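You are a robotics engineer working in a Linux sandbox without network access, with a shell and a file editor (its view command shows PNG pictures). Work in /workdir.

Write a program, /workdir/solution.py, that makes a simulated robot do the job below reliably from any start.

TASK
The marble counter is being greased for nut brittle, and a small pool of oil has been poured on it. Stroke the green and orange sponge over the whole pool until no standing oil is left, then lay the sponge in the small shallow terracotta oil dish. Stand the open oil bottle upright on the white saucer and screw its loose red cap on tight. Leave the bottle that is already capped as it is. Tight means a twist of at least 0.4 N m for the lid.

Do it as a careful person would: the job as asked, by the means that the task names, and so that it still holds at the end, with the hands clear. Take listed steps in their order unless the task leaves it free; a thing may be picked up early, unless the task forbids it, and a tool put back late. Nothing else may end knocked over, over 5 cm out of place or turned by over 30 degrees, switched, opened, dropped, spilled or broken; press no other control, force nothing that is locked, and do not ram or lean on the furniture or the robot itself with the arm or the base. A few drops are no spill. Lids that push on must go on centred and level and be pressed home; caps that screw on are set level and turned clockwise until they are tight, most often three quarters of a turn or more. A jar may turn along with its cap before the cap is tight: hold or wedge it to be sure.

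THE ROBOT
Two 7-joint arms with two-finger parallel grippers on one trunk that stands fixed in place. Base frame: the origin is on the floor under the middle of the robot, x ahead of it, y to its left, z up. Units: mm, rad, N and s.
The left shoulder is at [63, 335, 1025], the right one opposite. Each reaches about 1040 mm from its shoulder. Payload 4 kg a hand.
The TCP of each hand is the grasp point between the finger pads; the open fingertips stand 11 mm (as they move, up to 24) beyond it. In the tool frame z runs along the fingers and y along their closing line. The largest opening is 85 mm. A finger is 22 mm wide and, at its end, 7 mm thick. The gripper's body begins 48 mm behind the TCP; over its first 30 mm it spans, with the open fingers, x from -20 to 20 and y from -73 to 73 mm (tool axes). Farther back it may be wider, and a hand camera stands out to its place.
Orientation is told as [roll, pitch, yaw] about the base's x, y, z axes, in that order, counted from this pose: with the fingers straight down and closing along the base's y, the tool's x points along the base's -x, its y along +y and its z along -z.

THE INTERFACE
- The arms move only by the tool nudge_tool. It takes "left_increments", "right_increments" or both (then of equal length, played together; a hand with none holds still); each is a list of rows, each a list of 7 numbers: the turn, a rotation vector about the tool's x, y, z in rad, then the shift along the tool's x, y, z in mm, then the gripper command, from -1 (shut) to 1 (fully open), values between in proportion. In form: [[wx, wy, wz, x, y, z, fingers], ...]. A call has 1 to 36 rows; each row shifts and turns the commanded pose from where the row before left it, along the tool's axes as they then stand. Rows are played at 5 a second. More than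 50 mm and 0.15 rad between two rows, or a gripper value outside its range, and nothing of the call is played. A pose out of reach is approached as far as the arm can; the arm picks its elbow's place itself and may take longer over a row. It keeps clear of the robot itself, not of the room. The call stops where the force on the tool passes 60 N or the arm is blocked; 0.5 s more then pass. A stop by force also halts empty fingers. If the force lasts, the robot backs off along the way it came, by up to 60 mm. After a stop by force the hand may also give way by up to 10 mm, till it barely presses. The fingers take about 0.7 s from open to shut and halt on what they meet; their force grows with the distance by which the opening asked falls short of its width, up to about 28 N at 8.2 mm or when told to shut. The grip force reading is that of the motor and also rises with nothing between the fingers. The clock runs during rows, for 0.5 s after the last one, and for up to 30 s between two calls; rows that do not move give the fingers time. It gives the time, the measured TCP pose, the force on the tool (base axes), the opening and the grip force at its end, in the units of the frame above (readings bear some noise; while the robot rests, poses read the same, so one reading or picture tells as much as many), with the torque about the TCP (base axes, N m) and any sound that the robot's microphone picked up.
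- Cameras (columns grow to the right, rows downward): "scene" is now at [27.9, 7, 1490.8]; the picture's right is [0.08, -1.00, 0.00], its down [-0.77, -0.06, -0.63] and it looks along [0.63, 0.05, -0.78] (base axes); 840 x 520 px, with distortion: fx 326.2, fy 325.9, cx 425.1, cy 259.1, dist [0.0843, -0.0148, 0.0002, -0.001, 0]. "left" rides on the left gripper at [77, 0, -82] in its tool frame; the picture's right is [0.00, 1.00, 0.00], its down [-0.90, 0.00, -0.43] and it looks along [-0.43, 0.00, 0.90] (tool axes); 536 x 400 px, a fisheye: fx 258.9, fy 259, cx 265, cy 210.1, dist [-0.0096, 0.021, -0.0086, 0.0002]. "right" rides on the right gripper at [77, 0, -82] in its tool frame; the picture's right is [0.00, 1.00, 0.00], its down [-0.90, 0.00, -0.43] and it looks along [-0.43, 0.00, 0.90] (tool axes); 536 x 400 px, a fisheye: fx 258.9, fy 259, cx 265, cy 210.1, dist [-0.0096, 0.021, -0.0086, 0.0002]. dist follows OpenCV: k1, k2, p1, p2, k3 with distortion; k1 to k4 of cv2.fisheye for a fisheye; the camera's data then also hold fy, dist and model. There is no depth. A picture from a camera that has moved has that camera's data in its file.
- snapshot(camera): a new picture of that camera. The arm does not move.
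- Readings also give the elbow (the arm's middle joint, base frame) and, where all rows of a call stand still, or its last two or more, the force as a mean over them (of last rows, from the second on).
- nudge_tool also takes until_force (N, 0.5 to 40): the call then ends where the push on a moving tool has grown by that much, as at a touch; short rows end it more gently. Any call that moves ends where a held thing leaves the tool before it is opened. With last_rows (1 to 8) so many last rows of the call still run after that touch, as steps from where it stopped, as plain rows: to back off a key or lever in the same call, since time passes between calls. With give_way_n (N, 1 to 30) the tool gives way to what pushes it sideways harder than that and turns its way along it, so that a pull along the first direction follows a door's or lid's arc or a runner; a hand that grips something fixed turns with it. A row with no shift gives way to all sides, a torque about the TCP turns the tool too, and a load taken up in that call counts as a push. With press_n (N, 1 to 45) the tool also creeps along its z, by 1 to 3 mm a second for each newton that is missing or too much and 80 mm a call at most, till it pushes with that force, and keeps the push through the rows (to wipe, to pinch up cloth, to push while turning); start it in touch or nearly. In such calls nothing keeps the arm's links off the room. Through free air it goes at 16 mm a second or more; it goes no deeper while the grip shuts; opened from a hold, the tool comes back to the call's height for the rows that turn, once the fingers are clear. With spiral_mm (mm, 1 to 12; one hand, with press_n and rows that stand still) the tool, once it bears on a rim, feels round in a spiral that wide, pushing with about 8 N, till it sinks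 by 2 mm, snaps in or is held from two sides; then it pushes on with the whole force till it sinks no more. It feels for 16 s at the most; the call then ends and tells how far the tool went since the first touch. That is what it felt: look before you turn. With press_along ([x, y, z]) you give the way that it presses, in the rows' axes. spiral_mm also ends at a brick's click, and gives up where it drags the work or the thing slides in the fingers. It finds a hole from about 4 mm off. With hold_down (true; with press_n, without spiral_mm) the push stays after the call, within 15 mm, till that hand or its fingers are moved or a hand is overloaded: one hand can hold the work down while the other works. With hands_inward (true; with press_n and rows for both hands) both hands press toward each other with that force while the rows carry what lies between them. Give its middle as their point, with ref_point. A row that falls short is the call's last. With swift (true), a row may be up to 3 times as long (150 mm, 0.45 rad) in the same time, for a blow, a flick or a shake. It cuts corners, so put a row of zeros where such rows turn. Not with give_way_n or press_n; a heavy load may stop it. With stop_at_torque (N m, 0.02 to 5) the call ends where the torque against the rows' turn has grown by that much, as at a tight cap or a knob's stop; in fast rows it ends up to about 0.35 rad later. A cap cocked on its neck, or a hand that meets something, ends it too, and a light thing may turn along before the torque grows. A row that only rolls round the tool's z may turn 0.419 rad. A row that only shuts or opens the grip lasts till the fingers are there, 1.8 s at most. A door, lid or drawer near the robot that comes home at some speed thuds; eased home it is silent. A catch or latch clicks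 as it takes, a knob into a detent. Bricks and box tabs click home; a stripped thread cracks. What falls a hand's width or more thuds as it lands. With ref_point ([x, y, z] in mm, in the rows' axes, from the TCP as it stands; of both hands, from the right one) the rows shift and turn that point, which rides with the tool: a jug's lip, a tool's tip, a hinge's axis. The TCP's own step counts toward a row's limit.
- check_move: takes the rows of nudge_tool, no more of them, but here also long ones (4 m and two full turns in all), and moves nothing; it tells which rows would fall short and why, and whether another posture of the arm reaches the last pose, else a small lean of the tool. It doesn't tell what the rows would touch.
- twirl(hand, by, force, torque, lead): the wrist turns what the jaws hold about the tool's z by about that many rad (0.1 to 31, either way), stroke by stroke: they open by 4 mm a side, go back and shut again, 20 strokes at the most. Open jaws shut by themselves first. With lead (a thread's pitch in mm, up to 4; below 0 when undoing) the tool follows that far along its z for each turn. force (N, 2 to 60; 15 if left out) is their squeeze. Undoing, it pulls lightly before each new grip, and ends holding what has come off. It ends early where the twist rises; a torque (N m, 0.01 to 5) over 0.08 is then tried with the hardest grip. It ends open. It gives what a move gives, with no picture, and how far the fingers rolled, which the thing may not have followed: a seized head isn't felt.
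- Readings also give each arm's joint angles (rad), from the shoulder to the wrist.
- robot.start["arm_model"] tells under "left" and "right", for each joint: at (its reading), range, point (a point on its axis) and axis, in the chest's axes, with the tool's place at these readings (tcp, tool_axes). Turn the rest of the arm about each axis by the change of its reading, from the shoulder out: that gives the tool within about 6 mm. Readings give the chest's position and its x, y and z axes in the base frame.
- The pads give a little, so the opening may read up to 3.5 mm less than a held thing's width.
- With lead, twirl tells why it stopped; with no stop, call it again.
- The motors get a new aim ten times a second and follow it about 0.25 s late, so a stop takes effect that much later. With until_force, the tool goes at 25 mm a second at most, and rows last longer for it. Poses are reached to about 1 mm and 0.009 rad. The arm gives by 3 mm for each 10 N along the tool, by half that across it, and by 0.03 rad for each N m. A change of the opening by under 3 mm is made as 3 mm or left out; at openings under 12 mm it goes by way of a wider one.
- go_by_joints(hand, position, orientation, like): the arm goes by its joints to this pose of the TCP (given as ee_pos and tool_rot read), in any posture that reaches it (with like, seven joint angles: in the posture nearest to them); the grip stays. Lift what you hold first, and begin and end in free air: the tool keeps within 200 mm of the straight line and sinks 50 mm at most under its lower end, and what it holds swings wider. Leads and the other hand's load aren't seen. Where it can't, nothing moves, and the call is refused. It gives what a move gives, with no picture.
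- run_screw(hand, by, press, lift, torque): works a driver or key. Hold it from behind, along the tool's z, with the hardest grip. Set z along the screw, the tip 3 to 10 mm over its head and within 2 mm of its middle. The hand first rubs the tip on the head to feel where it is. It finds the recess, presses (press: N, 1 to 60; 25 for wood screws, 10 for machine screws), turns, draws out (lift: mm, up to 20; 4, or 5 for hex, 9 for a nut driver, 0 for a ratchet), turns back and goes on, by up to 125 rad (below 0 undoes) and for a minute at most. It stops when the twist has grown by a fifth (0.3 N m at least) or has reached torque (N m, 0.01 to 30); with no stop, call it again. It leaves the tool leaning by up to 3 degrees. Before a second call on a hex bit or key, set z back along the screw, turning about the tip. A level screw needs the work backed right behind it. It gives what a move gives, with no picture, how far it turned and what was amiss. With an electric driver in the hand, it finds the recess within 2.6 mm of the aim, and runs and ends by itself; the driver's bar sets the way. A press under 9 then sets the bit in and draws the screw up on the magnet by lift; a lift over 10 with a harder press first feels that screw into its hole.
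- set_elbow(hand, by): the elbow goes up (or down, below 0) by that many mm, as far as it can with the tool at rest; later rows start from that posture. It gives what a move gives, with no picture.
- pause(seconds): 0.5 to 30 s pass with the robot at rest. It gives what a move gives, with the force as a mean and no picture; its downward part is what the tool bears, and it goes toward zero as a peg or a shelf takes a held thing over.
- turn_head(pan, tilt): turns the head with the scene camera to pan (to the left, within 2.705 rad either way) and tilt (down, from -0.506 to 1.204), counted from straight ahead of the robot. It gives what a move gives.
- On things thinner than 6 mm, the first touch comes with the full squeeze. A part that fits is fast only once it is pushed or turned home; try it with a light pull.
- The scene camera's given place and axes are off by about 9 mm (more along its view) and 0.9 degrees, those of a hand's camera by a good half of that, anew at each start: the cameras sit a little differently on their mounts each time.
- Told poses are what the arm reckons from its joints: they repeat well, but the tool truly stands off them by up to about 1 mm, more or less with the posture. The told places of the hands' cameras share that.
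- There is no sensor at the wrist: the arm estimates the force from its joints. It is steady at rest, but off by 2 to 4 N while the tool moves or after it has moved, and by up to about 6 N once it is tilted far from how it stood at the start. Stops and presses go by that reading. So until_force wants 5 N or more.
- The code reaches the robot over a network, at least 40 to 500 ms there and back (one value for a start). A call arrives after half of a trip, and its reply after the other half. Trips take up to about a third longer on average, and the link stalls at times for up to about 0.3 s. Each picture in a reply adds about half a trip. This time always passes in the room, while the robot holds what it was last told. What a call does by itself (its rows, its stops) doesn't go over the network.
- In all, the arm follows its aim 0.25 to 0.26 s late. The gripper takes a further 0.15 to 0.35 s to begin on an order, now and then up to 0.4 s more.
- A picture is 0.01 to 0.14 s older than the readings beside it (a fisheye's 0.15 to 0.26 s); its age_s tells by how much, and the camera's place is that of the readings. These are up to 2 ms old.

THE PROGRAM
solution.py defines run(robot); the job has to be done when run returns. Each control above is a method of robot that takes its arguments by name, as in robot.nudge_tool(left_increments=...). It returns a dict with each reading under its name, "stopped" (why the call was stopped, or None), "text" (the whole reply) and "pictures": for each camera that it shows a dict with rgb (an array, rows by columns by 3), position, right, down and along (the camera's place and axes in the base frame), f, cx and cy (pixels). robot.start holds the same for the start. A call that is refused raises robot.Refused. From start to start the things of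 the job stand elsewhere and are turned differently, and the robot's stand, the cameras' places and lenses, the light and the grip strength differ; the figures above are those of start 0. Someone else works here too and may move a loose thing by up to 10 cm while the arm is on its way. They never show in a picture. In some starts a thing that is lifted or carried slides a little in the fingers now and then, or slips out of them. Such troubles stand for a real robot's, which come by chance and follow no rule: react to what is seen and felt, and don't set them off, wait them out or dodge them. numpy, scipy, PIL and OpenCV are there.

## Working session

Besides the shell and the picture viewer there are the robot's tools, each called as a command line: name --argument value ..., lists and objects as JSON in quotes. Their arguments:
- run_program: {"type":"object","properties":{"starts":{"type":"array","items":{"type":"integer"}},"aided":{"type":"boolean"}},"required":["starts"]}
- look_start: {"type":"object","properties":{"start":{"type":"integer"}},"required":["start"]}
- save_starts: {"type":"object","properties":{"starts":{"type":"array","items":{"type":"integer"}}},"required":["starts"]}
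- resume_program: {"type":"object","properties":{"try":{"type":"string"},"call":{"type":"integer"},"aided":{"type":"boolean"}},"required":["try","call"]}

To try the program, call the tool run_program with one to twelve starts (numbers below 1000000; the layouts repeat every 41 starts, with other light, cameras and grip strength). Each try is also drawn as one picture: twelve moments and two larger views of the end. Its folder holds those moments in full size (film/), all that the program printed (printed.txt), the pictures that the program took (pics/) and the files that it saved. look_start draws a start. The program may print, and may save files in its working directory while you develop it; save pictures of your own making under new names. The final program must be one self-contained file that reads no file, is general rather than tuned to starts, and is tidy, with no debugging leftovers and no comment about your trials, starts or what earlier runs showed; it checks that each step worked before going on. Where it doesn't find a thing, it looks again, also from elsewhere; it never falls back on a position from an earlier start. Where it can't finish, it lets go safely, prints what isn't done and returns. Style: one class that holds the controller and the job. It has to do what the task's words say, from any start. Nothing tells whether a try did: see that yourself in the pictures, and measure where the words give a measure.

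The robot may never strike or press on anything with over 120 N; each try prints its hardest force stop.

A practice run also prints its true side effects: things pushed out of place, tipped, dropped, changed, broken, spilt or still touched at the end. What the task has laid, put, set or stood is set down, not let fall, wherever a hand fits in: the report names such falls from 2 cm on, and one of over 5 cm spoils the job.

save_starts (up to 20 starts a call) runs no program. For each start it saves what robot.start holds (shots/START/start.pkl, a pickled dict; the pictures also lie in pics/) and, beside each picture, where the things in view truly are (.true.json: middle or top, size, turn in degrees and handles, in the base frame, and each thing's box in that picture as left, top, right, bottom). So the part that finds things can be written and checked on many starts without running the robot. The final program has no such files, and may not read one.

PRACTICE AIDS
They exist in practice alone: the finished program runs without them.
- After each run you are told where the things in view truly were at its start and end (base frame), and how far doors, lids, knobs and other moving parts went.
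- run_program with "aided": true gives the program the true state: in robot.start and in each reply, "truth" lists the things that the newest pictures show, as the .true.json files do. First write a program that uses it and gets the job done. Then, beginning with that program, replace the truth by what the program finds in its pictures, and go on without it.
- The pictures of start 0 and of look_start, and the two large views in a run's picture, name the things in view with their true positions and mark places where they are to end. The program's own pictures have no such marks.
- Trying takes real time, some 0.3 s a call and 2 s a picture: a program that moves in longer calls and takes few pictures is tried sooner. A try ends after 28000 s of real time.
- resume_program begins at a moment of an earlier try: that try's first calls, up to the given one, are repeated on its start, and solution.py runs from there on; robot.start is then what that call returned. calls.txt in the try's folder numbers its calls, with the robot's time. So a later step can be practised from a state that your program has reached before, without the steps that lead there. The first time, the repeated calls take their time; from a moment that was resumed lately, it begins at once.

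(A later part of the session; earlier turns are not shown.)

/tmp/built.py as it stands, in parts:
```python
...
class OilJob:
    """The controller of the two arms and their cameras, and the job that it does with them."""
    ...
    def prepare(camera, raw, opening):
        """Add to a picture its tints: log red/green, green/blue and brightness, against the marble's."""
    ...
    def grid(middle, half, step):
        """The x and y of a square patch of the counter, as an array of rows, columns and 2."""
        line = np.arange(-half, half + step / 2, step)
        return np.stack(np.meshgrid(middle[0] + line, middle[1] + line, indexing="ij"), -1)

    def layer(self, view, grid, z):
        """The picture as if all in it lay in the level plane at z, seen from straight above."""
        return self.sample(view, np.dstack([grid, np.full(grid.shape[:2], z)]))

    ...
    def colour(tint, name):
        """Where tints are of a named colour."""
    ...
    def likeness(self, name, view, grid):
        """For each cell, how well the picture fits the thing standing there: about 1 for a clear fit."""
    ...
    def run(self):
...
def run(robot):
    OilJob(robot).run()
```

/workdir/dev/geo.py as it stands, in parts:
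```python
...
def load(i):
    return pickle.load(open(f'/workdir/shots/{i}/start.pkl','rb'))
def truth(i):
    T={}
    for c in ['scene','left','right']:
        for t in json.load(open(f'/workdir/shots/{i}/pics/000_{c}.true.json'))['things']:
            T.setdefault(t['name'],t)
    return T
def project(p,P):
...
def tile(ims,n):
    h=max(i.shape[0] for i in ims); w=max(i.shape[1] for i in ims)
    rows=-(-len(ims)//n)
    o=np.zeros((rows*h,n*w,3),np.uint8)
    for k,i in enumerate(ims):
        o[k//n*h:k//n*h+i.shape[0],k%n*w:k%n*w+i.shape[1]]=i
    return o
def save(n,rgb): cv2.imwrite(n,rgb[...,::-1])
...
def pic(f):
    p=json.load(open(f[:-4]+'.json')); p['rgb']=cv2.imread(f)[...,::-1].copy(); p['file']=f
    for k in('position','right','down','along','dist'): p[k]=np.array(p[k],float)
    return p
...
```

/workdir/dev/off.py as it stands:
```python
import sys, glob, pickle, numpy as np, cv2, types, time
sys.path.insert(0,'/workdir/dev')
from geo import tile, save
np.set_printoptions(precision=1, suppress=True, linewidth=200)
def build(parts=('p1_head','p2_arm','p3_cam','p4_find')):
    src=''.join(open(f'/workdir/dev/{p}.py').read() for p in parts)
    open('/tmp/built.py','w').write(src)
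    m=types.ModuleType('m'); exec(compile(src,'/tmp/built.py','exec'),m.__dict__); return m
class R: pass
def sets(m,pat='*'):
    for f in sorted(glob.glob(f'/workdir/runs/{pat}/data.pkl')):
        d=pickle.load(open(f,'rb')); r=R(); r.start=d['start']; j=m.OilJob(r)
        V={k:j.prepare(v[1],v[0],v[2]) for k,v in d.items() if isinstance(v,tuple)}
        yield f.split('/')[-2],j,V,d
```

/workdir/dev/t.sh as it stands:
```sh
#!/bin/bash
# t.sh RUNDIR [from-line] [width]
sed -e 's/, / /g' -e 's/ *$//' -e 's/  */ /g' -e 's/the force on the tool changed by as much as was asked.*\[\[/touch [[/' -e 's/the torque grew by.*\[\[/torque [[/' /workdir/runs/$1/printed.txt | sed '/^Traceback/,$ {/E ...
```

```bash
cd /workdir/dev; export OMP_NUM_THREADS=1; cat > oil.py <<'E'
from off import *
from geo import *
import re
m=build()
def job(run):
    d=f'/workdir/runs/{run}'; s=int(run.split('start')[1]); txt=open(d+'/printed.txt').read()
    r=R(); r.start=load(s if s<30 else 0); j=m.OilJob(r)
    for cam in('left','right'): j.mount[cam]=np.array(re.findall(r'calib '+cam+r' \w+ \[(.*?)\]',txt)[-1].split(),float)
    pool=np.array(re.findall(r"find pool \d+ \[(.*?)\]",txt)[-1].split(),float)
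    return j,d,pool
if __name__=='__main__':
  ims=[]
  for run,ns in(('020_start14',['073_left','098_left']),('020_start20',['074_left','098_left'])):
    j,d,pool=job(run)
    for n in ns:
        p=pic(f'{d}/pics/{n}.png'); v=j.prepare('left',p,46)
        g=j.grid(pool,60,1.0); t,seen=j.layer(v,g,930)
        oil=seen&j.colour(t,'oil film')&(np.linalg.norm(g-pool,axis=-1)<55)
        oil=cv2.morphologyEx(np.uint8(oil),cv2.MORPH_OPEN,np.ones((2,2)))>0
        im=p['rgb'].copy()
        for q in j.project(v,np.c_[g[oil],np.full(oil.sum(),930)]): im[int(q[1]),int(q[0])]=(255,0,255)
        c=j.project(v,np.c_[pool+55*np.c_[np.cos(np.arange(0,6.3,.1)),np.sin(np.arange(0,6.3,.1))],np.full(63,930)])
        for q in c: cv2.circle(im,(int(q[0]),int(q[1])),1,(0,255,255),-1)
        print(n,oil.sum(),g[oil].mean(0)-pool,np.round(t[oil].mean(0),2).tolist())
        ims.append(cv2.resize(im[20:260,130:410],None,fx=1.4,fy=1.4,interpolation=cv2.INTER_NEAREST))
  save('/tmp/a.png',tile(ims,4))
E
python3 oil.py
```

```text
073_left 68 [ -1.8 -47.9] [0.07000000029802322, 0.10000000149011612, 0.17000000178813934]
098_left 56 [ -0.2 -47.7] [0.05999999865889549, 0.10000000149011612, 0.15000000596046448]
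074_left 77 [  9.1 -47.7] [0.029999999329447746, 0.11999999731779099, 0.1599999964237213]
098_left 59 [  8.7 -48.5] [0.03999999910593033, 0.11999999731779099, 0.1599999964237213]
```

View /tmp/a.png

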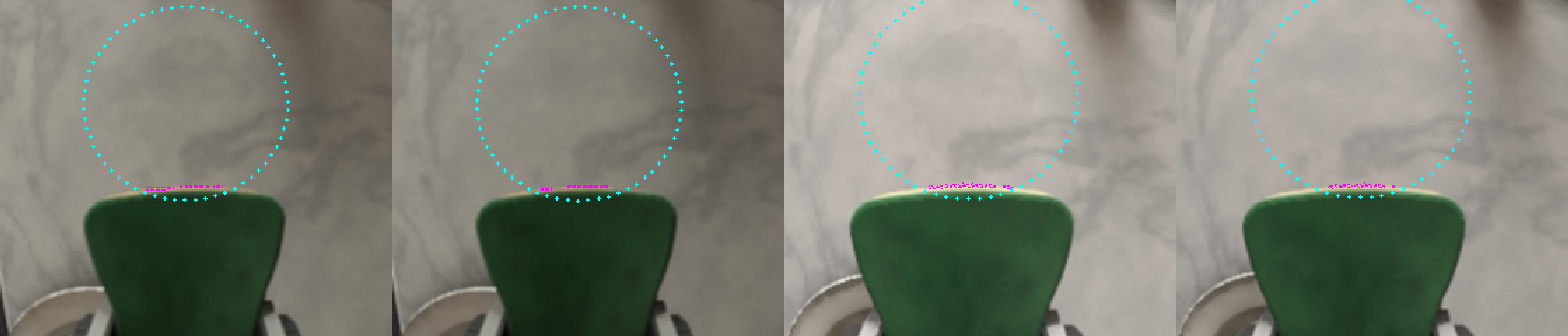

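```bash
cd /workdir/dev; export OMP_NUM_THREADS=1; ./t.sh 020_start18 1 150 | grep "bottle" | head -12; cat > far.py <<'E'
from off import *
from geo import *
import re,json
m=build(); ims=[]
runs=sorted(glob.glob('/workdir/runs/020_*'))+[r for r in sorted(glob.glob('/workdir/runs/018_*')) if r.split('start')[1] not in('2','5','6','11')]
for d in runs:
    s=int(d.split('start')[1]); r=R(); r.start=load(s); j=m.OilJob(r); b=np.array(truth(s)['oil bottle']['centre'][:2],float)
    out=[]; V=[]
    for cam in('left','right'):
        p=pic(sorted(glob.glob(f'{d}/pics/*_{cam}.png'))[1]); v=j.prepare(cam,p,85); V.append(v)
        g=j.grid([760,0],330,2.0); sc=j.likeness('bottle',v,g); near=np.linalg.norm(g-b,axis=-1)<25
        k=np.unravel_index((sc*~near).argmax(),sc.shape)
        out.append('%s %.2f false %.2f %s d%.0f'%(cam[0],sc[near].max(),sc[k],g[k].astype(int).tolist(),np.linalg.norm(p['position']-[*b,1111])))
        if s in(18,19):
            u=j.project(v,[*b,1111]).astype(int); im=np.pad(p['rgb'],((60,60),(60,60),(0,0)))[u[1]+20:u[1]+120,u[0]+15:u[0]+105]
            ims.append(cv2.resize(im,None,fx=4,fy=4,interpolation=cv2.INTER_CUBIC))
    print(s,b,' | '.join(out))
save('/tmp/a.png',tile(ims,4))
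E
python3 far.py
```

```text
[13 t28] find bottle ['l' 'r'] None err None score [0.53 0.48]
[13 t28] find capped bottle ['l' 'r'] [741.5 88.1] err [4.5 2.1] score [0.98 0.86]
[13 t28] SEARCH bottle
[15 t30] find bottle ['s'] None err None score [0.44]
[21 t46] find bottle ['l'] None err None score [0.42]
[25 t54] find bottle ['r'] None err None score [0.42]
[25 t54] find bottle ['l' 'r'] None err None score [0.0 0.42]
[29 t64] find bottle ['l'] [880.5 125.8] err [4.5 2.8] score [0.65]
[57 t124] find bottle ['l' 'r'] [875.2 123.4] err [-0.8 0.4] score [0.63 0.46]
[57 t124] find capped bottle ['l' 'r'] [736. 87.] err [-1. 1.] score [0.98 0.87]
[88 t184] plan bottle left [ 875.2 123.4 1112. ] [ 0. 54.] 144
[92 t195] find bottle ['l'] [876.9 123.2] err [0.9 0.2] score [1.03]
11 [685. -20.] l 0.82 false 0.60 [474, 154] d373 | r 0.88 false 0.43 [730, -58] d309
14 [746. -76.] l 0.80 false 0.59 [566, 98] d373 | r 0.95 false 0.35 [792, -82] d302
15 [880.  56.] l 0.58 false 0.60 [512, 48] d444 | r 0.52 false 0.37 [768, -156] d506
16 [696.  -9.] l 0.99 false 0.61 [552, 106] d317 | r 0.91 false 0.36 [792, -90] d298
17 [ 811. -111.] l 0.93 false 0.60 [654, 96] d375 | r 0.78 false 0.41 [808, -82] d267
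18 [876. 123.] l 0.64 false 0.57 [526, 136] d424 | r 0.53 false 0.34 [738, -64] d478
19 [934.  64.] l 0.62 false 0.50 [610, 58] d428 | r 0.50 false 0.34 [800, -142] d485
2 [896. 114.] l 0.58 false 0.32 [548, 150] d424 | r 0.59 false 0.37 [792, -44] d453
20 [743.  29.] l 0.99 false 0.50 [586, 134] d333 | r 0.87 false 0.34 [790, -38] d309
21 [665.  27.] l 0.95 false 0.56 [558, 182] d318 | r 0.94 false 0.36 [800, -36] d271
5 [862.  49.] l 0.67 false 0.60 [536, 58] d416 | r 0.58 false 0.43 [550, -92] d467
6 [743. 110.] l 0.98 false 0.45 [594, 186] d289 | r 0.92 false 0.31 [858, -44] d321
10 [739. 123.] l 1.00 false 0.27 [852, -6] d258 | r 0.81 false 0.34 [858, -92] d340
12 [929. 108.] l 0.66 false 0.45 [610, 144] d434 | r 0.62 false 0.45 [620, 2] d461
13 [960.  60.] l 0.63 false 0.56 [594, 120] d447 | r 0.50 false 0.37 [808, -90] d467
3 [774. -17.] l 0.94 false 0.50 [592, 108] d329 | r 0.83 false 0.42 [846, -96] d318
4 [938.  53.] l 0.70 false 0.46 [546, 76] d452 | r 0.52 false 0.39 [798, -140] d493
7 [794. -82.] l 0.93 false 0.49 [632, 88] d368 | r 0.83 false 0.38 [840, -134] d310
8 [805. -50.] l 0.98 false 0.35 [852, -46] d335 | r 0.80 false 0.50 [656, -118] d323
9 [912. 132.] l 0.69 false 0.54 [580, 98] d429 | r 0.43 false 0.35 [776, -66] d500
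```

View /tmp/a.png

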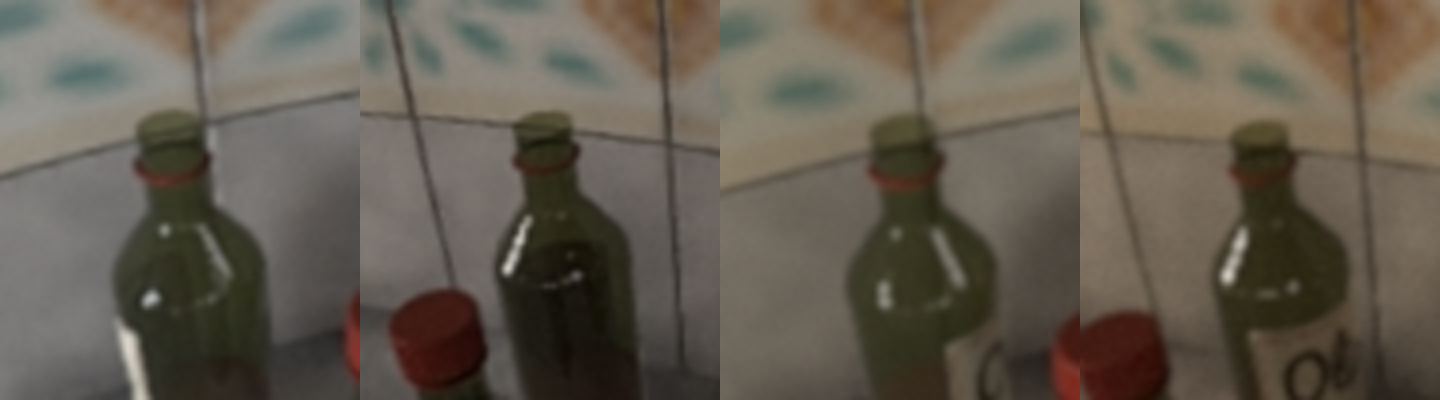

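```bash
cd /workdir/dev; wc -l p*.py dbg.py; cat p1_head.py p2_arm.py
```

```text
   60 p1_head.py
  269 p2_arm.py
  143 p3_cam.py
  145 p4_find.py
  561 p5_job.py
  116 dbg.py
 1294 total
"""Wipe up the pool of oil, lay the sponge in the dish, stand the bottle on the saucer and cap it.

Lengths are in mm and angles in rad. A hand's pose is (x, y, z, heading, lean): the fingers lean
from straight down toward the heading, close along a level line, and the camera is on top.
"""
from itertools import combinations, product

import cv2
import numpy as np
from scipy.optimize import least_squares
from scipy.spatial.transform import Rotation

rad = np.radians


class OilJob:
    """The controller of the two arms and their cameras, and the job that it does with them."""

    COUNTER = 930.0
    SPONGE = np.array([90.0, 60.0, 32.0])
    DISH_RADIUS, DISH_HEIGHT = 52.0, 22.0
    SAUCER_RADIUS, SAUCER_HEIGHT, SAUCER_FLOOR = 68.0, 17.0, 5.0
    CAP_RADIUS, CAP_HEIGHT = 16.0, 16.0
    BOTTLE_RADIUS, BOTTLE_HEIGHT = 34.0, 198.0
    RING_RADIUS, RING_HEIGHT = 14.5, 181.0
    MORTAR_RADIUS, MORTAR_HEIGHT = 62.0, 116.0
    PESTLE_REACH, PESTLE_HEIGHT = 90.0, 189.0
    PITCH = 3.3
    STROKE, TIGHT = 1.7, 0.68

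    # For each thing that is carried: how high over its foot it is held, how far beyond the TCP,
    # and the opening of the fingers on the way to it and in the grip.
    GRIP_HEIGHT = {"sponge": 22.0, "bottle": 182.0, "cap": 9.0}
    GRIP_DEPTH = {"sponge": 11.0, "bottle": 0.0, "cap": 17.0}
    READY = {"sponge": 85.0, "bottle": 54.0, "cap": 58.0}
    SHUT = {"sponge": 44.0, "bottle": 0.0, "cap": 0.0}

    OPEN = 85.0
    BLOCKED = 1e5
    WRIST_TO_TCP = 310.0
    UPPER_ARM, FOREARM = 421.0, 314.0
    MAST_RADIUS = 120.0
    SIDE = {"left": 1.0, "right": -1.0}

    def __init__(self, robot):
        self.robot = robot
        self.state = dict(robot.start)
        chest = np.array(robot.start["chest position"])
        self.shoulder = {hand: chest + robot.start["arm_model"][hand]["point"][1] for hand in self.SIDE}
        self.opening = {hand: self.OPEN for hand in self.SIDE}
        self.heading = {hand: -side * np.pi for hand, side in self.SIDE.items()}
        self.held = {hand: None for hand in self.SIDE}
        self.mount = {camera: np.zeros(6) for camera in ("left", "right", "scene")}
        self.rest = {}
        self.at = {}
        self.floor = {}
        self.middle = np.array([520.0, -20.0])
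        self.taken_from = None
        self.capped = False

    # ------------------------------------------------------------------ arms

    def call(self, name, **arguments):
        """Use one of the robot's controls and keep its readings."""
        reply = getattr(self.robot, name)(**arguments)
        self.state.update(reply)
        return reply

    @staticmethod
    def check(condition, trouble):
        if not condition:
            raise RuntimeError(trouble)

    @staticmethod
    def axes(poses):
        """The tool's axes, as columns, for one pose or many."""
        heading, lean = poses[..., 3], poses[..., 4]
        c, s, cl, sl = np.cos(heading), np.sin(heading), np.cos(lean), np.sin(lean)
        columns = [(c * cl, s * cl, sl), (s, -c, 0 * c), (c * sl, s * sl, -cl)]
        return np.stack([np.stack(column, -1) for column in columns], -1)

    def tool(self, hand):
        """The measured place and axes of a hand."""
        turn = Rotation.from_euler("xyz", self.state[hand + "_tool_rot"]).as_matrix()
        return np.array(self.state[hand + "_ee_pos"]), turn @ np.diag([-1.0, 1.0, -1.0])

    def pose(self, hand):
        place, axes = self.tool(hand)
        heading = np.arctan2(axes[0, 1], -axes[1, 1])
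        heading += 2 * np.pi * np.round((self.heading[hand] - heading) / (2 * np.pi))
        return np.r_[place, heading, np.arctan2(axes[2, 0], -axes[2, 2])]

    def width(self, hand):
        return self.state[hand + "_grip_width"]

    @staticmethod
    def other(hand):
        return "left" if hand == "right" else "right"

    def backed(self, poses, distance):
        """Poses drawn back along their fingers."""
        return np.concatenate([poses[..., :3] - distance * self.axes(poses)[..., 2], poses[..., 3:]], -1)

    @staticmethod
    def raised(poses, height):
        return poses + [0, 0, height, 0, 0]

    def move(self, hand, *poses, step=35.0, turn=0.13, tolerance=12.0, **options):
        """Move in straight lines through the poses. Returns whether a stop in the options ended it."""
        place, axes = self.tool(hand)
        last = self.pose(hand)
        fingers = 2 * self.opening[hand] / self.OPEN - 1
        rows, headings = [], []
        for pose in poses:
            change = pose - last
            count = int(max(np.linalg.norm(change[:3]) / step, np.linalg.norm(change[3:]) / turn)) + 1
            for between in np.linspace(last, pose, count + 1)[1:]:
                spin = Rotation.from_matrix(axes.T @ self.axes(between)).as_rotvec()
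                spin *= 0.148 / max(0.148, np.linalg.norm(spin))
                rows.append([*spin.tolist(), *(axes.T @ (between[:3] - place)).tolist(), fingers])
                headings.append(between[3])
                place, axes = between[:3], axes @ Rotation.from_rotvec(spin).as_matrix()
            last = pose
        for first in range(0, len(rows), 36):
            part = slice(first, first + 36)
            stopped = self.call("nudge_tool", **{hand + "_increments": rows[part]}, **options)["stopped"]
            self.heading[hand] = np.mean(headings[part]) if stopped else headings[part][-1]
            if stopped:
                self.check(options, f"the {hand} hand was stopped: {stopped}")
                return True
        self.check(np.linalg.norm(self.pose(hand)[:3] - last[:3]) < tolerance, f"the {hand} hand fell short of its aim")
        return False

    def settle(self, hand, pose, tolerance=0.8):
        """Take out what is left of a move's error."""
        for _ in range(2):
            error = pose - self.pose(hand)
            if np.linalg.norm(error[:3]) < tolerance and np.abs(error[3:]).max() < 0.01:
                return
            self.move(hand, pose, step=10)

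    def grip(self, hand, opening):
        """Drive the fingers to an opening and return the width at which they stand."""
        self.opening[hand] = opening
        row = [0, 0, 0, 0, 0, 0, 2 * opening / self.OPEN - 1]
        self.call("nudge_tool", **{hand + "_increments": [row] * 3})
        return self.width(hand)

    # ------------------------------------------------------------------ reach and room

    def arm(self, hand, poses):
        """Where the wrist and the elbow are, from the shoulder, for poses reached with the elbow up."""
        wrist = poses[..., :3] - self.WRIST_TO_TCP * self.axes(poses)[..., 2] - self.shoulder[hand]
        length = np.linalg.norm(wrist, axis=-1, keepdims=True)
        line = wrist / length
        up = [0, 0, 1] - line * line[..., 2:]
        up /= np.linalg.norm(up, axis=-1, keepdims=True) + 1e-9
        cosine = np.clip((length**2 + self.FOREARM**2 - self.UPPER_ARM**2) / (2 * length * self.FOREARM), -1, 1)
        return wrist, wrist - self.FOREARM * (line * cosine - up * np.sqrt(1 - cosine**2))

    def reach(self, hand, poses):
        """How far, roughly in mm, the poses lie inside of what the arm reaches with ease.

        It has to pass the head's mast, and a straight wrist would make the elbow swing out.
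        """
        wrist, elbow = self.arm(hand, poses)
        length, level, shoulder = np.linalg.norm(wrist, axis=-1), wrist[..., :2], self.shoulder[hand][:2]
        nearest = (-(level @ shoulder) / (level**2).sum(-1)).clip(0, 1)
        to_mast = np.linalg.norm(shoulder + nearest[..., None] * level, axis=-1) - self.MAST_RADIUS
        bend = np.arccos(np.clip(((wrist - elbow) * self.axes(poses)[..., 2]).sum(-1) / self.FOREARM, -1, 1))
        twist = np.abs(poses[..., 3] - np.arctan2(level[..., 1], level[..., 0]))
        angles = np.min([rad(114) - bend, bend - rad(16), rad(155) - twist], axis=0)
        return np.min([724 - length, length - 285, to_mast, 300 * angles], axis=0)

    def hand_balls(self, opening):
        """Balls (x, y, z, radius) in the tool's axes that together enclose a hand."""
        half, tip = opening / 2, 24 - 13 * (opening / self.OPEN) ** 3
        balls = [(0, 0, -112, 40)] + [(0, 0, -z, 49) for z in (155, 190, 230, 270, 310)]
        balls += [(77, 0, -92, 26), (45, 0, -100, 26)]
        for side in (-1, 1):
            balls += [(x, side * (half + 3), tip - z, 7) for x in (-6, 6) for z in (6, 18)]
            balls += [(0, side * (half + 9), tip - 36, 15), (0, side * (0.5 * half + 32), -42, 19)]
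            balls += [(0, side * 53, -66, 22), (0, side * 20, -68, 22), (58, side * 24, -155, 27)]
        return np.array(balls, float)

    def balls_at(self, poses, opening):
        """The middles, in the base frame, and the radii of a hand's balls."""
        balls = self.hand_balls(opening)
        return poses[..., None, :3] + balls[:, :3] @ np.swapaxes(self.axes(poses), -1, -2), balls[:, 3]

    def shape(self, name):
        """Upright cylinders (ahead, radius, top, bottom) that together enclose a thing, from its foot."""
        bottle = [(0, self.BOTTLE_RADIUS, 132, 0), (0, 26, 149, 132), (0, 16, self.BOTTLE_HEIGHT + 4, 149)]
        return {
            "bottle": bottle,
            "capped bottle": bottle,
            "mortar": [(0, self.MORTAR_RADIUS + 3, self.MORTAR_HEIGHT + 3, 0)],
            "pestle": [(0, 22, self.PESTLE_HEIGHT + 19, 0), (-35, 20, self.PESTLE_HEIGHT - 22, 0)],
            "dish": [(0, self.DISH_RADIUS, self.DISH_HEIGHT, 0)],
            "saucer": [(0, self.SAUCER_RADIUS, self.SAUCER_HEIGHT, 0)],
            "cap": [(0, self.CAP_RADIUS, self.CAP_HEIGHT, 0)],
            "sponge": [(ahead, 38, self.SPONGE[2], 0) for ahead in (-21, 21)],
            "pool": [],
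        }[name]

    def posts(self, hand, ignore):
        """Upright cylinders (x, y, radius, top, bottom) round the things and the other hand."""
        posts, other = [], self.other(hand)
        for name, place in self.at.items():
            if name not in ignore and name != self.held[hand]:
                floor = self.floor.get(name, self.COUNTER)
                if name == self.held[other]:
                    grip = self.backed(self.pose(other), -self.GRIP_DEPTH[name])
                    place, floor = grip[[0, 1, 3]], grip[2] - self.GRIP_HEIGHT[name]
                way = np.array([np.cos(place[-1]), np.sin(place[-1])])
                posts += [(*(place[:2] + ahead * way), radius, floor + top, floor + bottom)
                          for ahead, radius, top, bottom in self.shape(name)]
        centres, radii = self.balls_at(self.pose(other), self.width(other))
        posts += [(x, y, r, z + r, z - r) for (x, y, z), r in zip(centres, radii) if r > 21]
        return np.array(posts)

    def room(self, hand, poses, ignore=(), opening=None, load=None):
        """The gap between a hand at these poses, with its load, and all that stands around.

        Beyond the farthest things there is taken to be a wall, and to their left the hob.
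        """
        x, y, radius, top, bottom = np.float32(self.posts(hand, (*ignore, load))).T
        wall = max(place[0] + (75 if name == "mortar" else 46) for name, place in self.at.items())
        hob, hob_top = max(place[1] for place in self.at.values()) + 70, self.COUNTER + 50

        def gap(centres, ball):
            cx, cy, cz = np.moveaxis(np.float32(centres), -1, 0)[..., None]
            aside, above = np.sqrt((cx - x) ** 2 + (cy - y) ** 2) - radius, np.maximum(cz - top, bottom - cz)
            to_posts = np.where((aside > 0) & (above > 0), np.sqrt(aside**2 + above**2), np.maximum(aside, above))
            to_room = np.minimum(wall - cx, np.maximum(hob - cy, cz - hob_top))
            return (np.minimum(to_posts, to_room).min(-1) - ball).min(-1)

        least = gap(*self.balls_at(poses, self.opening[hand] if opening is None else opening))
        if load:
            foot = self.backed(poses, -self.GRIP_DEPTH[load])[..., :3] - [0, 0, self.GRIP_HEIGHT[load]]
            for ahead, wide, _, low in self.shape(load):
                cx = foot[..., :1] + ahead * np.cos(poses[..., 3:4])
                cy = foot[..., 1:2] + ahead * np.sin(poses[..., 3:4])
                to_posts = np.maximum(np.hypot(cx - x, cy - y) - radius - wide, foot[..., 2:] + low - top)
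                to_room = np.minimum(wall - cx - wide, np.maximum(hob - cy - wide, foot[..., 2:] + low - hob_top))
                least = np.minimum(least, np.minimum(to_posts, to_room).min(-1))
        return least

    def fan(self, point, depth, headings, leans):
        """Poses, by lean and heading, that have a point at some depth beyond the TCP."""
        heading, lean = np.meshgrid(headings, leans)
        poses = np.stack(np.broadcast_arrays(*point, heading, lean), -1)
        return self.backed(poses, depth)

    def merit(self, hand, stages, **scene):
        """How well a hand can go through the stages, each an array of poses: below 0 where it can't."""
        stages = np.array(stages)
        room, reach = self.room(hand, stages, **scene).min(0) - 4, self.reach(hand, stages).min(0)
        return np.where(np.minimum(room, reach) < 0, np.minimum(room, reach) - 100,
                        100 + room.clip(None, 30) + 0.3 * reach.clip(None, 50))

    @staticmethod
    def best(poses, merits):
        index = np.unravel_index(merits.argmax(), merits.shape)
        return poses[index], merits[index]

    def route(self, hand, start, goal, load):
        """Poses by way of which a hand gets clear of all things to a goal, and the cost of that way.

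        The best of some plain detours is bettered by random changes. A load keeps its lean and stays low.
        """
        ends, random = np.array([start, goal]), np.random.default_rng(0)
        lowest = ends[:, 2].min()
        least_room = min(4, self.room(hand, ends, load=load).min() - 1.5)
        least_reach = min(0, self.reach(hand, ends).min() - 3)

        def costs(tries):
            corners = np.insert(tries, [0, 3], ends, axis=1)
            poses = np.linspace(corners[:, :-1], corners[:, 1:], 14, axis=2)
            room, reach = self.room(hand, poses, load=load), self.reach(hand, poses)
            legs = np.linalg.norm(np.diff(corners, axis=1) * [1, 1, 1, 100, 100], axis=-1)
            toll = 1 + 0.04 * (28 - room).clip(0) ** 2 + (0.02 * (poses[..., 2] - lowest) if load else 0)
            short = np.maximum(least_room - room, least_reach - reach).clip(0).max((1, 2))
            return (legs * toll.mean(-1)).sum(-1) + self.BLOCKED * (short > 0) + 1e3 * short

        vias = np.linspace(start, goal, 5)[1:4]
        cost = costs(vias[None])[0]
        if cost < 1.02 * np.linalg.norm((goal - start) * [1, 1, 1, 100, 100]) + 20:
            return vias, cost
        along = start + np.array([0, 0.05, 0.6])[:, None] * (goal - start)
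        detours = [vias] + [along + np.array([[0.3 * aside * (1 - early), 0.5 + 0.5 * early], [aside, 1], [aside, 0.5 + 0.5 * early]])
                            @ [[0, 1, 0, 0, 0], [0, 0, up, 0, 0]]
                            for up in (0, 40, 70, 100, 150, 200) for aside in range(-150, 151, 50) for early in (0, 1)]
        detours = np.array(detours)
        spread, results = np.array([90, 90, 50, 0.4, 0 if load else 0.25]), []
        for vias in detours[np.argsort(costs(detours))[:2]]:
            for scale in np.geomspace(1, 0.1, 9):
                changes = random.standard_normal((60, 3, 5)) * (random.random((60, 3, 1)) < 0.5)
                tries = np.concatenate([[vias], vias + scale * spread * changes])
                tries[..., 2] = tries[..., 2].clip(lowest, None)
                vias, gain = self.best(tries, -costs(tries))
            results.append((vias, -gain))
        return min(results, key=lambda result: result[1])

    def travel(self, hand, goal, **options):
        """Go to a pose with the elbow up, clear of all things."""
        vias, cost = self.route(hand, self.pose(hand), goal, self.held[hand])
        self.check(cost < self.BLOCKED, f"the {hand} hand has no free way")
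        sag = (self.shoulder[hand] + self.arm(hand, self.pose(hand))[1] - self.state[hand + "_elbow"])[2]
        if sag > 30:
            self.call("set_elbow", hand=hand, by=float(sag + 20))
        self.move(hand, *vias, goal, step=20 if self.held[hand] else 35, **options)

    def home(self, hand):
        side = self.SIDE[hand]
        return np.array([330, side * 400, 1240, -side * rad(50), rad(20)])

    def is_home(self, hand):
        return np.linalg.norm((self.pose(hand) - self.home(hand))[:3]) < 20

    def park(self, hand):
        """Take an empty hand out of the way and out of the head's view, and put its arm in its first posture."""
        if not self.is_home(hand):
            self.travel(hand, self.home(hand), tolerance=150)
        rest = self.rest[hand]
        astray = np.linalg.norm(np.subtract(self.state[hand + "_elbow"], rest[hand + "_elbow"])) > 110
        if astray or self.state[hand + "_joint angles"][5] < 0 or not self.is_home(hand):
            self.call("go_by_joints", hand=hand, position=rest[hand + "_ee_pos"],
                      orientation=rest[hand + "_tool_rot"], like=rest[hand + "_joint angles"])
```

```bash
cd /workdir/dev; cat p3_cam.py p4_find.py
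```

```text
    # ------------------------------------------------------------------ cameras

    def picture(self, camera):
        """A new picture, once the arms are still."""
        self.call("pause", seconds=0.5)
        raw = self.call("snapshot", camera=camera)["pictures"][camera]
        return self.prepare(camera, raw, self.state.get(camera + "_grip_width"))

    @staticmethod
    def prepare(camera, raw, opening):
        """Add to a picture its tints: log red/green, green/blue and brightness, against the marble's."""
        log = np.log(cv2.GaussianBlur(raw["rgb"].astype(np.float32), (0, 0), 0.6) + 6)
        tint = np.dstack([log[..., 0] - log[..., 1], log[..., 1] - log[..., 2], log[..., 1]])
        rows, columns = np.indices(tint.shape[:2])
        across, down = np.abs(columns - raw["cx"]), rows - raw["cy"]
        clear = np.ones(tint.shape[:2], bool)
        if camera != "scene":
            fingers = (down > 22) & (across > 1.1 * opening - 16) | (down > 150)
            clear = ~fingers & (np.hypot(across, down) < 262)
        samples = tint[clear & (tint[..., 2] > np.median(tint[clear][:, 2]) - 0.3)][::7]
        white = np.array([0.02, 0.04, 0.0])
        for spread in (0.12, 0.06, 0.05):
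            white = np.median(samples[np.abs(samples - white)[:, :2].max(1) < spread], axis=0)
        return dict(raw, camera=camera, tint=np.float32(tint - white), clear=clear)

    def eye(self, view, mount=None):
        """The place and axes of the camera that took a picture, with its mount's error taken out."""
        mount = self.mount[view["camera"]] if mount is None else mount
        axes = np.array([view["right"], view["down"], view["along"]]).T
        return view["position"] + axes @ mount[:3], axes @ Rotation.from_rotvec(mount[3:] / 200).as_matrix()

    def project(self, view, points, mount=None):
        """The pixels (column, row) at which points show."""
        place, axes = self.eye(view, mount)
        x, y, z = np.moveaxis((np.asarray(points, float) - place) @ axes, -1, 0)
        k = view["dist"]
        if view["model"] == "fisheye":
            aside = np.hypot(x, y) + 1e-9
            angle = np.arctan2(aside, z)
            scale = angle * np.polyval([*k[::-1], 1], np.minimum(angle, 1.3) ** 2) / aside
            x, y = x * scale, y * scale
        else:
            x, y = x / np.maximum(z, 1), y / np.maximum(z, 1)
            square = np.minimum(x * x + y * y, 3)
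            scale = np.polyval([k[4], k[1], k[0], 1], square) + 2 * (k[2] * y + k[3] * x)
            x, y = x * scale + k[3] * square, y * scale + k[2] * square
        return np.stack([view["f"] * x + view["cx"], view["fy"] * y + view["cy"]], -1)

    def rays(self, view, pixels, mount=None):
        """The place of a hand's camera and the directions in which it sees these pixels."""
        place, axes = self.eye(view, mount)
        flat = (np.asarray(pixels, float) - [view["cx"], view["cy"]]) / [view["f"], view["fy"]]
        angle = bent = np.linalg.norm(flat, axis=-1, keepdims=True) + 1e-9
        for _ in range(4):
            angle = bent / np.polyval([*view["dist"][::-1], 1], angle**2)
        return place, np.concatenate([flat * np.sin(angle) / bent, np.cos(angle)], -1) @ axes.T

    def sample(self, view, points):
        """The tints at which rows and columns of points show, and whether they are in clear view."""
        pixels = self.project(view, points).astype(np.float32)
        seen = cv2.remap(view["clear"].astype(np.uint8), pixels, None, cv2.INTER_NEAREST)
        return cv2.remap(view["tint"], pixels, None, cv2.INTER_LINEAR, borderMode=cv2.BORDER_REPLICATE), seen > 0

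    @staticmethod
    def grid(middle, half, step):
        """The x and y of a square patch of the counter, as an array of rows, columns and 2."""
        line = np.arange(-half, half + step / 2, step)
        return np.stack(np.meshgrid(middle[0] + line, middle[1] + line, indexing="ij"), -1)

    def layer(self, view, grid, z):
        """The picture as if all in it lay in the level plane at z, seen from straight above."""
        return self.sample(view, np.dstack([grid, np.full(grid.shape[:2], z)]))

    @staticmethod
    def colour(tint, name):
        """Where tints are of a named colour."""
        rg, gb, light = np.moveaxis(tint, -1, 0)
        tests = {
            "marble": lambda: (np.abs(rg) < 0.11) & (np.abs(gb) < 0.11) & (light > -0.8),
            "oil film": lambda: (np.abs(rg) < 0.09) & (gb > 0.11) & (gb < 0.4) & (light > -0.6),
            "deep oil": lambda: (rg > -0.05) & (rg < 0.35) & (gb > 0.6),
            "soaked": lambda: (rg > 0.1) & (rg < 0.5) & (gb > 0.6),
            "green": lambda: (rg < -0.27) & (gb > 0.18),
            "orange": lambda: (rg > 0.2) & (rg < 0.62) & (gb > 0.3) & (gb > 0.9 * rg) & (light > -0.9),
            "terracotta": lambda: (rg > 0.33) & (rg < 0.8) & (gb > 0.12) & (gb < 0.9 * rg),
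            "red": lambda: (rg > 0.48) & (gb < 0.38 * rg),
            "brown": lambda: (rg > 0.14) & (rg < 0.5) & (gb > 0.16) & (light < -0.45),
            "dark": lambda: (np.abs(rg) < 0.25) & (light < -0.85) | (light < -1.5),
            "glass": lambda: (rg > -0.25) & (rg < 0.2) & (gb > 0.12) & (light < 0.1),
        }
        return tests[name]()

    def calibrate(self, views, middle, bare):
        """Find a hand camera's error of mount: the marble's veins have to agree in all its views."""
        camera, grid, half = views[0]["camera"], self.grid(middle, 190, 1.0), 12
        for search in (22, 4):
            veins = [self.veins(view, grid, bare(grid)) for view in views]
            pairs = []
            for a, b in combinations(range(len(views)), 2):
                shared = cv2.erode((veins[a][1] & veins[b][1]).astype(np.uint8), np.ones((2 * half + 1,) * 2))
                edge = half + search + 1
                shared[:edge] = shared[-edge:] = shared[:, :edge] = shared[:, -edge:] = 0
                corners = cv2.goodFeaturesToTrack(veins[a][0], 50, 0.001, 10, mask=shared, blockSize=15)
                found = [(grid[i, j], self.match(veins[a][0], veins[b][0], i, j, half, search))
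                         for j, i in ([] if corners is None else corners[:, 0].astype(int))]
                points = np.array([[*xy, self.COUNTER, *(xy + shift), self.COUNTER]
                                   for xy, shift in found if shift is not None]).reshape(-1, 6)
                pairs.append((views[a], self.project(views[a], points[:, :3]),
                              views[b], self.project(views[b], points[:, 3:])))

            def misfit(mount):
                errors = [0.15 * mount]
                for first, first_pixels, second, second_pixels in pairs:
                    place, rays = self.rays(first, first_pixels, mount)
                    points = place + rays * (self.COUNTER - place[2]) / rays[:, 2:]
                    errors.append((self.project(second, points, mount) - second_pixels).ravel())
                return np.concatenate(errors)

            for scale in (3.0, 0.7):
                self.mount[camera] = least_squares(misfit, self.mount[camera], loss="cauchy", f_scale=scale).x
        errors = np.abs(misfit(self.mount[camera]))
        return (errors < 1).sum() > 120 and np.median(errors) < 0.7

    def veins(self, view, grid, bare):
        """The fine pattern of the bare counter in a picture, and where it shows."""
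        tint, seen = self.layer(view, grid, self.COUNTER)
        seen = seen & bare & self.colour(tint, "marble")
        light, weight = tint[..., 2], seen.astype(np.float32)
        around = cv2.GaussianBlur(light * weight, (0, 0), 6) / (cv2.GaussianBlur(weight, (0, 0), 6) + 1e-6)
        return np.clip(cv2.GaussianBlur(light, (0, 0), 1) - around, -0.08, 0.08) * weight, seen

    @staticmethod
    def match(first, second, i, j, half, search):
        """How far the patch about a cell of the first pattern is shifted in the second, or None."""
        wide = half + search
        fit = cv2.matchTemplate(second[i - wide:i + wide + 1, j - wide:j + wide + 1],
                                first[i - half:i + half + 1, j - half:j + half + 1], cv2.TM_CCOEFF_NORMED)
        k, m = np.unravel_index(fit.argmax(), fit.shape)
        if fit[k, m] < 0.7 or min(k, m) == 0 or max(k, m) == 2 * search:
            return None
        fine = [(c - a) / (2 * (2 * b - a - c) + 1e-9) for a, b, c in (fit[k - 1:k + 2, m], fit[k, m - 1:m + 2])]
        return np.array([k, m]) - search + fine


    # ------------------------------------------------------------------ finding things

    @staticmethod
    def spread(field, grid, radius, weights):
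        """For each cell, the mean of a field about it, with weights by distance and bearing."""
        step = grid[1, 0, 0] - grid[0, 0, 0]
        line = np.arange(-int(radius / step) - 2, int(radius / step) + 3) * step
        x, y = np.meshgrid(line, line, indexing="ij")
        kernel = weights(np.hypot(x, y), np.arctan2(y, x), step)
        return cv2.filter2D(np.float32(field), -1, np.float32(kernel / np.abs(kernel).sum()),
                            borderType=cv2.BORDER_CONSTANT)

    @staticmethod
    def facing(view, grid):
        """The bearing from a patch of the counter toward a camera."""
        return np.arctan2(*(view["position"][:2] - grid.mean((0, 1)))[::-1])

    def cover(self, view, grid, z, colours, radius, inner=0.0, flanks=False):
        """For each cell, the share of a level disc or ring about it that shows in one of the colours."""
        tint, seen = self.layer(view, grid, z)
        mask = seen & np.any([self.colour(tint, name) for name in colours], axis=0)
        toward, widest = self.facing(view, grid), 0.5 if flanks else 2

        def weights(r, bearing, step):
            return ((radius - r) / step + 0.5).clip(0, 1) * (r >= inner) * (np.abs(np.cos(bearing - toward)) < widest)

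        return self.spread(mask, grid, radius, weights)

    def rim(self, view, grid, z, channel, radius, contrast):
        """For each cell, the share of a level circle about it along which an edge runs in one tint."""
        tint, seen = self.layer(view, grid, z)
        step = grid[1, 0, 0] - grid[0, 0, 0]
        along_x, along_y = np.gradient(cv2.GaussianBlur(tint[..., channel], (0, 0), 1.2 / step), step)
        edges = seen * (along_x + 1j * along_y) ** 2 / (along_x**2 + along_y**2 + contrast**2)
        parts = [self.spread(field, grid, radius + 4, lambda r, a, _: wave(2 * a) * np.exp(-((r - radius) / 1.8) ** 2))
                 for field, wave in ((edges.real, np.cos), (edges.imag, np.sin))]
        return (sum(parts) * 2 / np.pi).clip(0)

    def collar(self, view, grid, z):
        """For each cell, how clearly a thin red ring shows about it, round a neck of glass.

        Seen aslant its near side shows. From straight above it shows all round, but the oil fills it.
        """
        tint, seen = self.layer(view, grid, z)
        red = (tint[..., 0] - 0.6 * (tint[..., 1] - 0.25).clip(0)).clip(-0.05, 1) * seen
        middles = self.facing(view, grid) + np.array([-1.1, 0, 1.1, 2.4, -2.4])

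        def arcs(radius):
            return np.array([self.spread(red, grid, radius + 4, lambda r, a, _: (np.cos(a - middle) > 0.8)
                                         * np.exp(-((r - radius) / 1.6) ** 2)) for middle in middles])

        inside, on, outside = (arcs(self.RING_RADIUS + out) for out in (-7, 0, 7))
        neck = (1.5 * self.cover(view, grid, z + 9, ["glass", "dark"], 9)).clip(0, 1)
        shoulder = (1.6 * self.cover(view, grid, z - 41, ["glass", "brown"], 22)).clip(0, 1)
        body = (1.6 * self.cover(view, grid, z - 55, ["glass", "brown"], 33, inner=25)).clip(0, 1)
        aslant = np.sqrt((on - np.maximum(inside, outside)).clip(0) * neck * shoulder)[:3].mean(0)
        from_above = np.sqrt((on - arcs(self.RING_RADIUS + 4)).clip(0) * body).mean(0)
        steep = np.linalg.norm(grid - view["position"][:2], axis=-1) < 0.3 * (view["position"][2] - z)
        return np.maximum(aslant, from_above * steep)

    def likeness(self, name, view, grid):
        """For each cell, how well the picture fits the thing standing there: about 1 for a clear fit."""
        floor = self.floor.get(name, self.COUNTER)

        def cover(height, radius, *colours, gain=1.0, **shape):
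            return (gain * self.cover(view, grid, floor + height, colours, radius, **shape)).clip(0, 1)

        def rim(height, radius, channel, contrast):
            return self.rim(view, grid, floor + height, channel, radius, contrast)

        def red_cap(base):
            ends = cover(base, self.CAP_RADIUS, "red") + cover(base + self.CAP_HEIGHT, self.CAP_RADIUS, "red")
            beside = cover(base + self.CAP_HEIGHT / 2, 28, "red", inner=20, flanks=True)
            return ends / 2 - 2 * (beside + cover(base + self.CAP_HEIGHT / 2, 44, "red", inner=36))

        if name == "pool":
            return (cover(0, 24, "oil film") * cover(0, 62, "marble", gain=1.2, inner=46)) ** 2
        if name == "saucer":
            outer = rim(self.SAUCER_HEIGHT, self.SAUCER_RADIUS - 0.5, 2, 0.008)
            well = rim(14, 49, 2, 0.005) + rim(self.SAUCER_FLOOR, 37, 2, 0.005)
            white = cover(self.SAUCER_HEIGHT, self.SAUCER_RADIUS, "marble", gain=1.6, inner=36)
            return 1.25 * np.sqrt(outer * well) * white
        if name == "dish":
            filled = cover(self.DISH_HEIGHT, self.DISH_RADIUS, "terracotta", "deep oil", gain=1.5)
            return 1.3 * rim(self.DISH_HEIGHT, self.DISH_RADIUS, 0, 0.02) * filled
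        if name == "cap":
            return red_cap(0)
        if name == "cap on bottle" or name == "bottle" and self.capped:
            return red_cap(self.COUNTER + self.SAUCER_FLOOR + self.BOTTLE_HEIGHT - 12 - floor)
        if name == "capped bottle":
            return red_cap(self.RING_HEIGHT + 2) * cover(150, 14, "glass", gain=1.5)
        if name == "bottle":
            return 1.35 * self.collar(view, grid, floor + self.RING_HEIGHT)
        bowl = cover(self.MORTAR_HEIGHT, self.MORTAR_RADIUS, "dark", "brown") * cover(60, 45, "dark", "glass")
        alone = 1 - cover(85, 110, "dark", inner=80, flanks=True)
        return 1.6 * np.sqrt(rim(self.MORTAR_HEIGHT, self.MORTAR_RADIUS, 2, 0.03)) * bowl * alone

    def find(self, name, views, middle, within):
        """The place of a thing that is within some distance of a point, or None if it doesn't show.

        Right at that point, where it is expected, a poorer fit will do.
        """
        if name == "sponge":
            return self.find_sponge(views, middle, within)
        for step in (2.0, 1.0):
            grid = self.grid(middle, within + (130 if name == "mortar" else 75), step)
            scores = np.array([self.likeness(name, view, grid) for view in views])
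            distance = np.abs(grid - middle[:2]).max(-1)
            scores *= (distance <= within) * np.where(distance <= 14, 1.25, 1)
            total = (scores.clip(0) ** 2).sum(0)
            i, j = np.unravel_index(total.argmax(), total.shape)
            self.dbg = scores[:, i, j] / np.where(distance <= 14, 1.25, 1)[i, j]
            if scores[:, i, j].max() < 0.55:
                return None
            weights = (total - 0.85 * total[i, j]).clip(0) * (np.linalg.norm(grid - grid[i, j], axis=-1) < 16)
            middle, within = np.tensordot(weights, grid, 2) / weights.sum(), 14
        return middle

    def find_sponge(self, views, middle, within):
        """The middle and the heading of the sponge's upper face, or None if it doesn't show whole."""
        grid, fits = self.grid(middle, within + 60, 1.0), []
        for view, colour in product(views, ("green", "soaked", "orange")):
            tint, seen = self.layer(view, grid, self.floor.get("sponge", self.COUNTER) + self.SPONGE[2] - 2)
            face = cv2.morphologyEx(np.uint8(seen & self.colour(tint, colour)), cv2.MORPH_OPEN, np.ones((5, 5)))
            for outline in cv2.findContours(face, cv2.RETR_EXTERNAL, cv2.CHAIN_APPROX_NONE)[0]:
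                corners = cv2.boxPoints(cv2.minAreaRect(outline))[:, ::-1] + grid[0, 0]
                long, short = sorted(np.diff(corners[:3], axis=0), key=np.linalg.norm, reverse=True)
                size = np.linalg.norm([long, short], axis=1)
                misfit = np.abs(size - self.SPONGE[:2]).max() + 30 * (1 - cv2.contourArea(outline) / (size.prod() + 1))
                fits.append((misfit, *corners.mean(0), np.arctan2(long[1], long[0])))
        self.dbg = np.array([min(fits)[0]] if fits else [99])
        return np.array(min(fits)[1:]) if fits and min(fits)[0] < 13 else None

    def find_pestle(self, views):
        """Where the end of the pestle stands out of the mortar, and toward which bearing."""
        bearings = np.linspace(-np.pi, np.pi, 72, endpoint=False)
        ways = np.stack([np.cos(bearings), np.sin(bearings), 0 * bearings], -1)
        foot = np.r_[self.at["mortar"], self.COUNTER + 55]
        ends = foot + ways * self.PESTLE_REACH + [0, 0, self.PESTLE_HEIGHT - 55]
        points = np.linspace(0.55 * ends + 0.45 * foot, ends, 12, axis=1)
        shares = [self.colour(self.sample(view, points)[0], "brown").mean(1) for view in views]
        score = cv2.GaussianBlur(np.tile(np.mean(shares, axis=0), 3), (1, 9), 2).ravel()[72:144]
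        self.dbg = np.array([score.max()])
        return np.r_[ends[score.argmax(), :2], bearings[score.argmax()]] if score.max() > 0.3 else None
```

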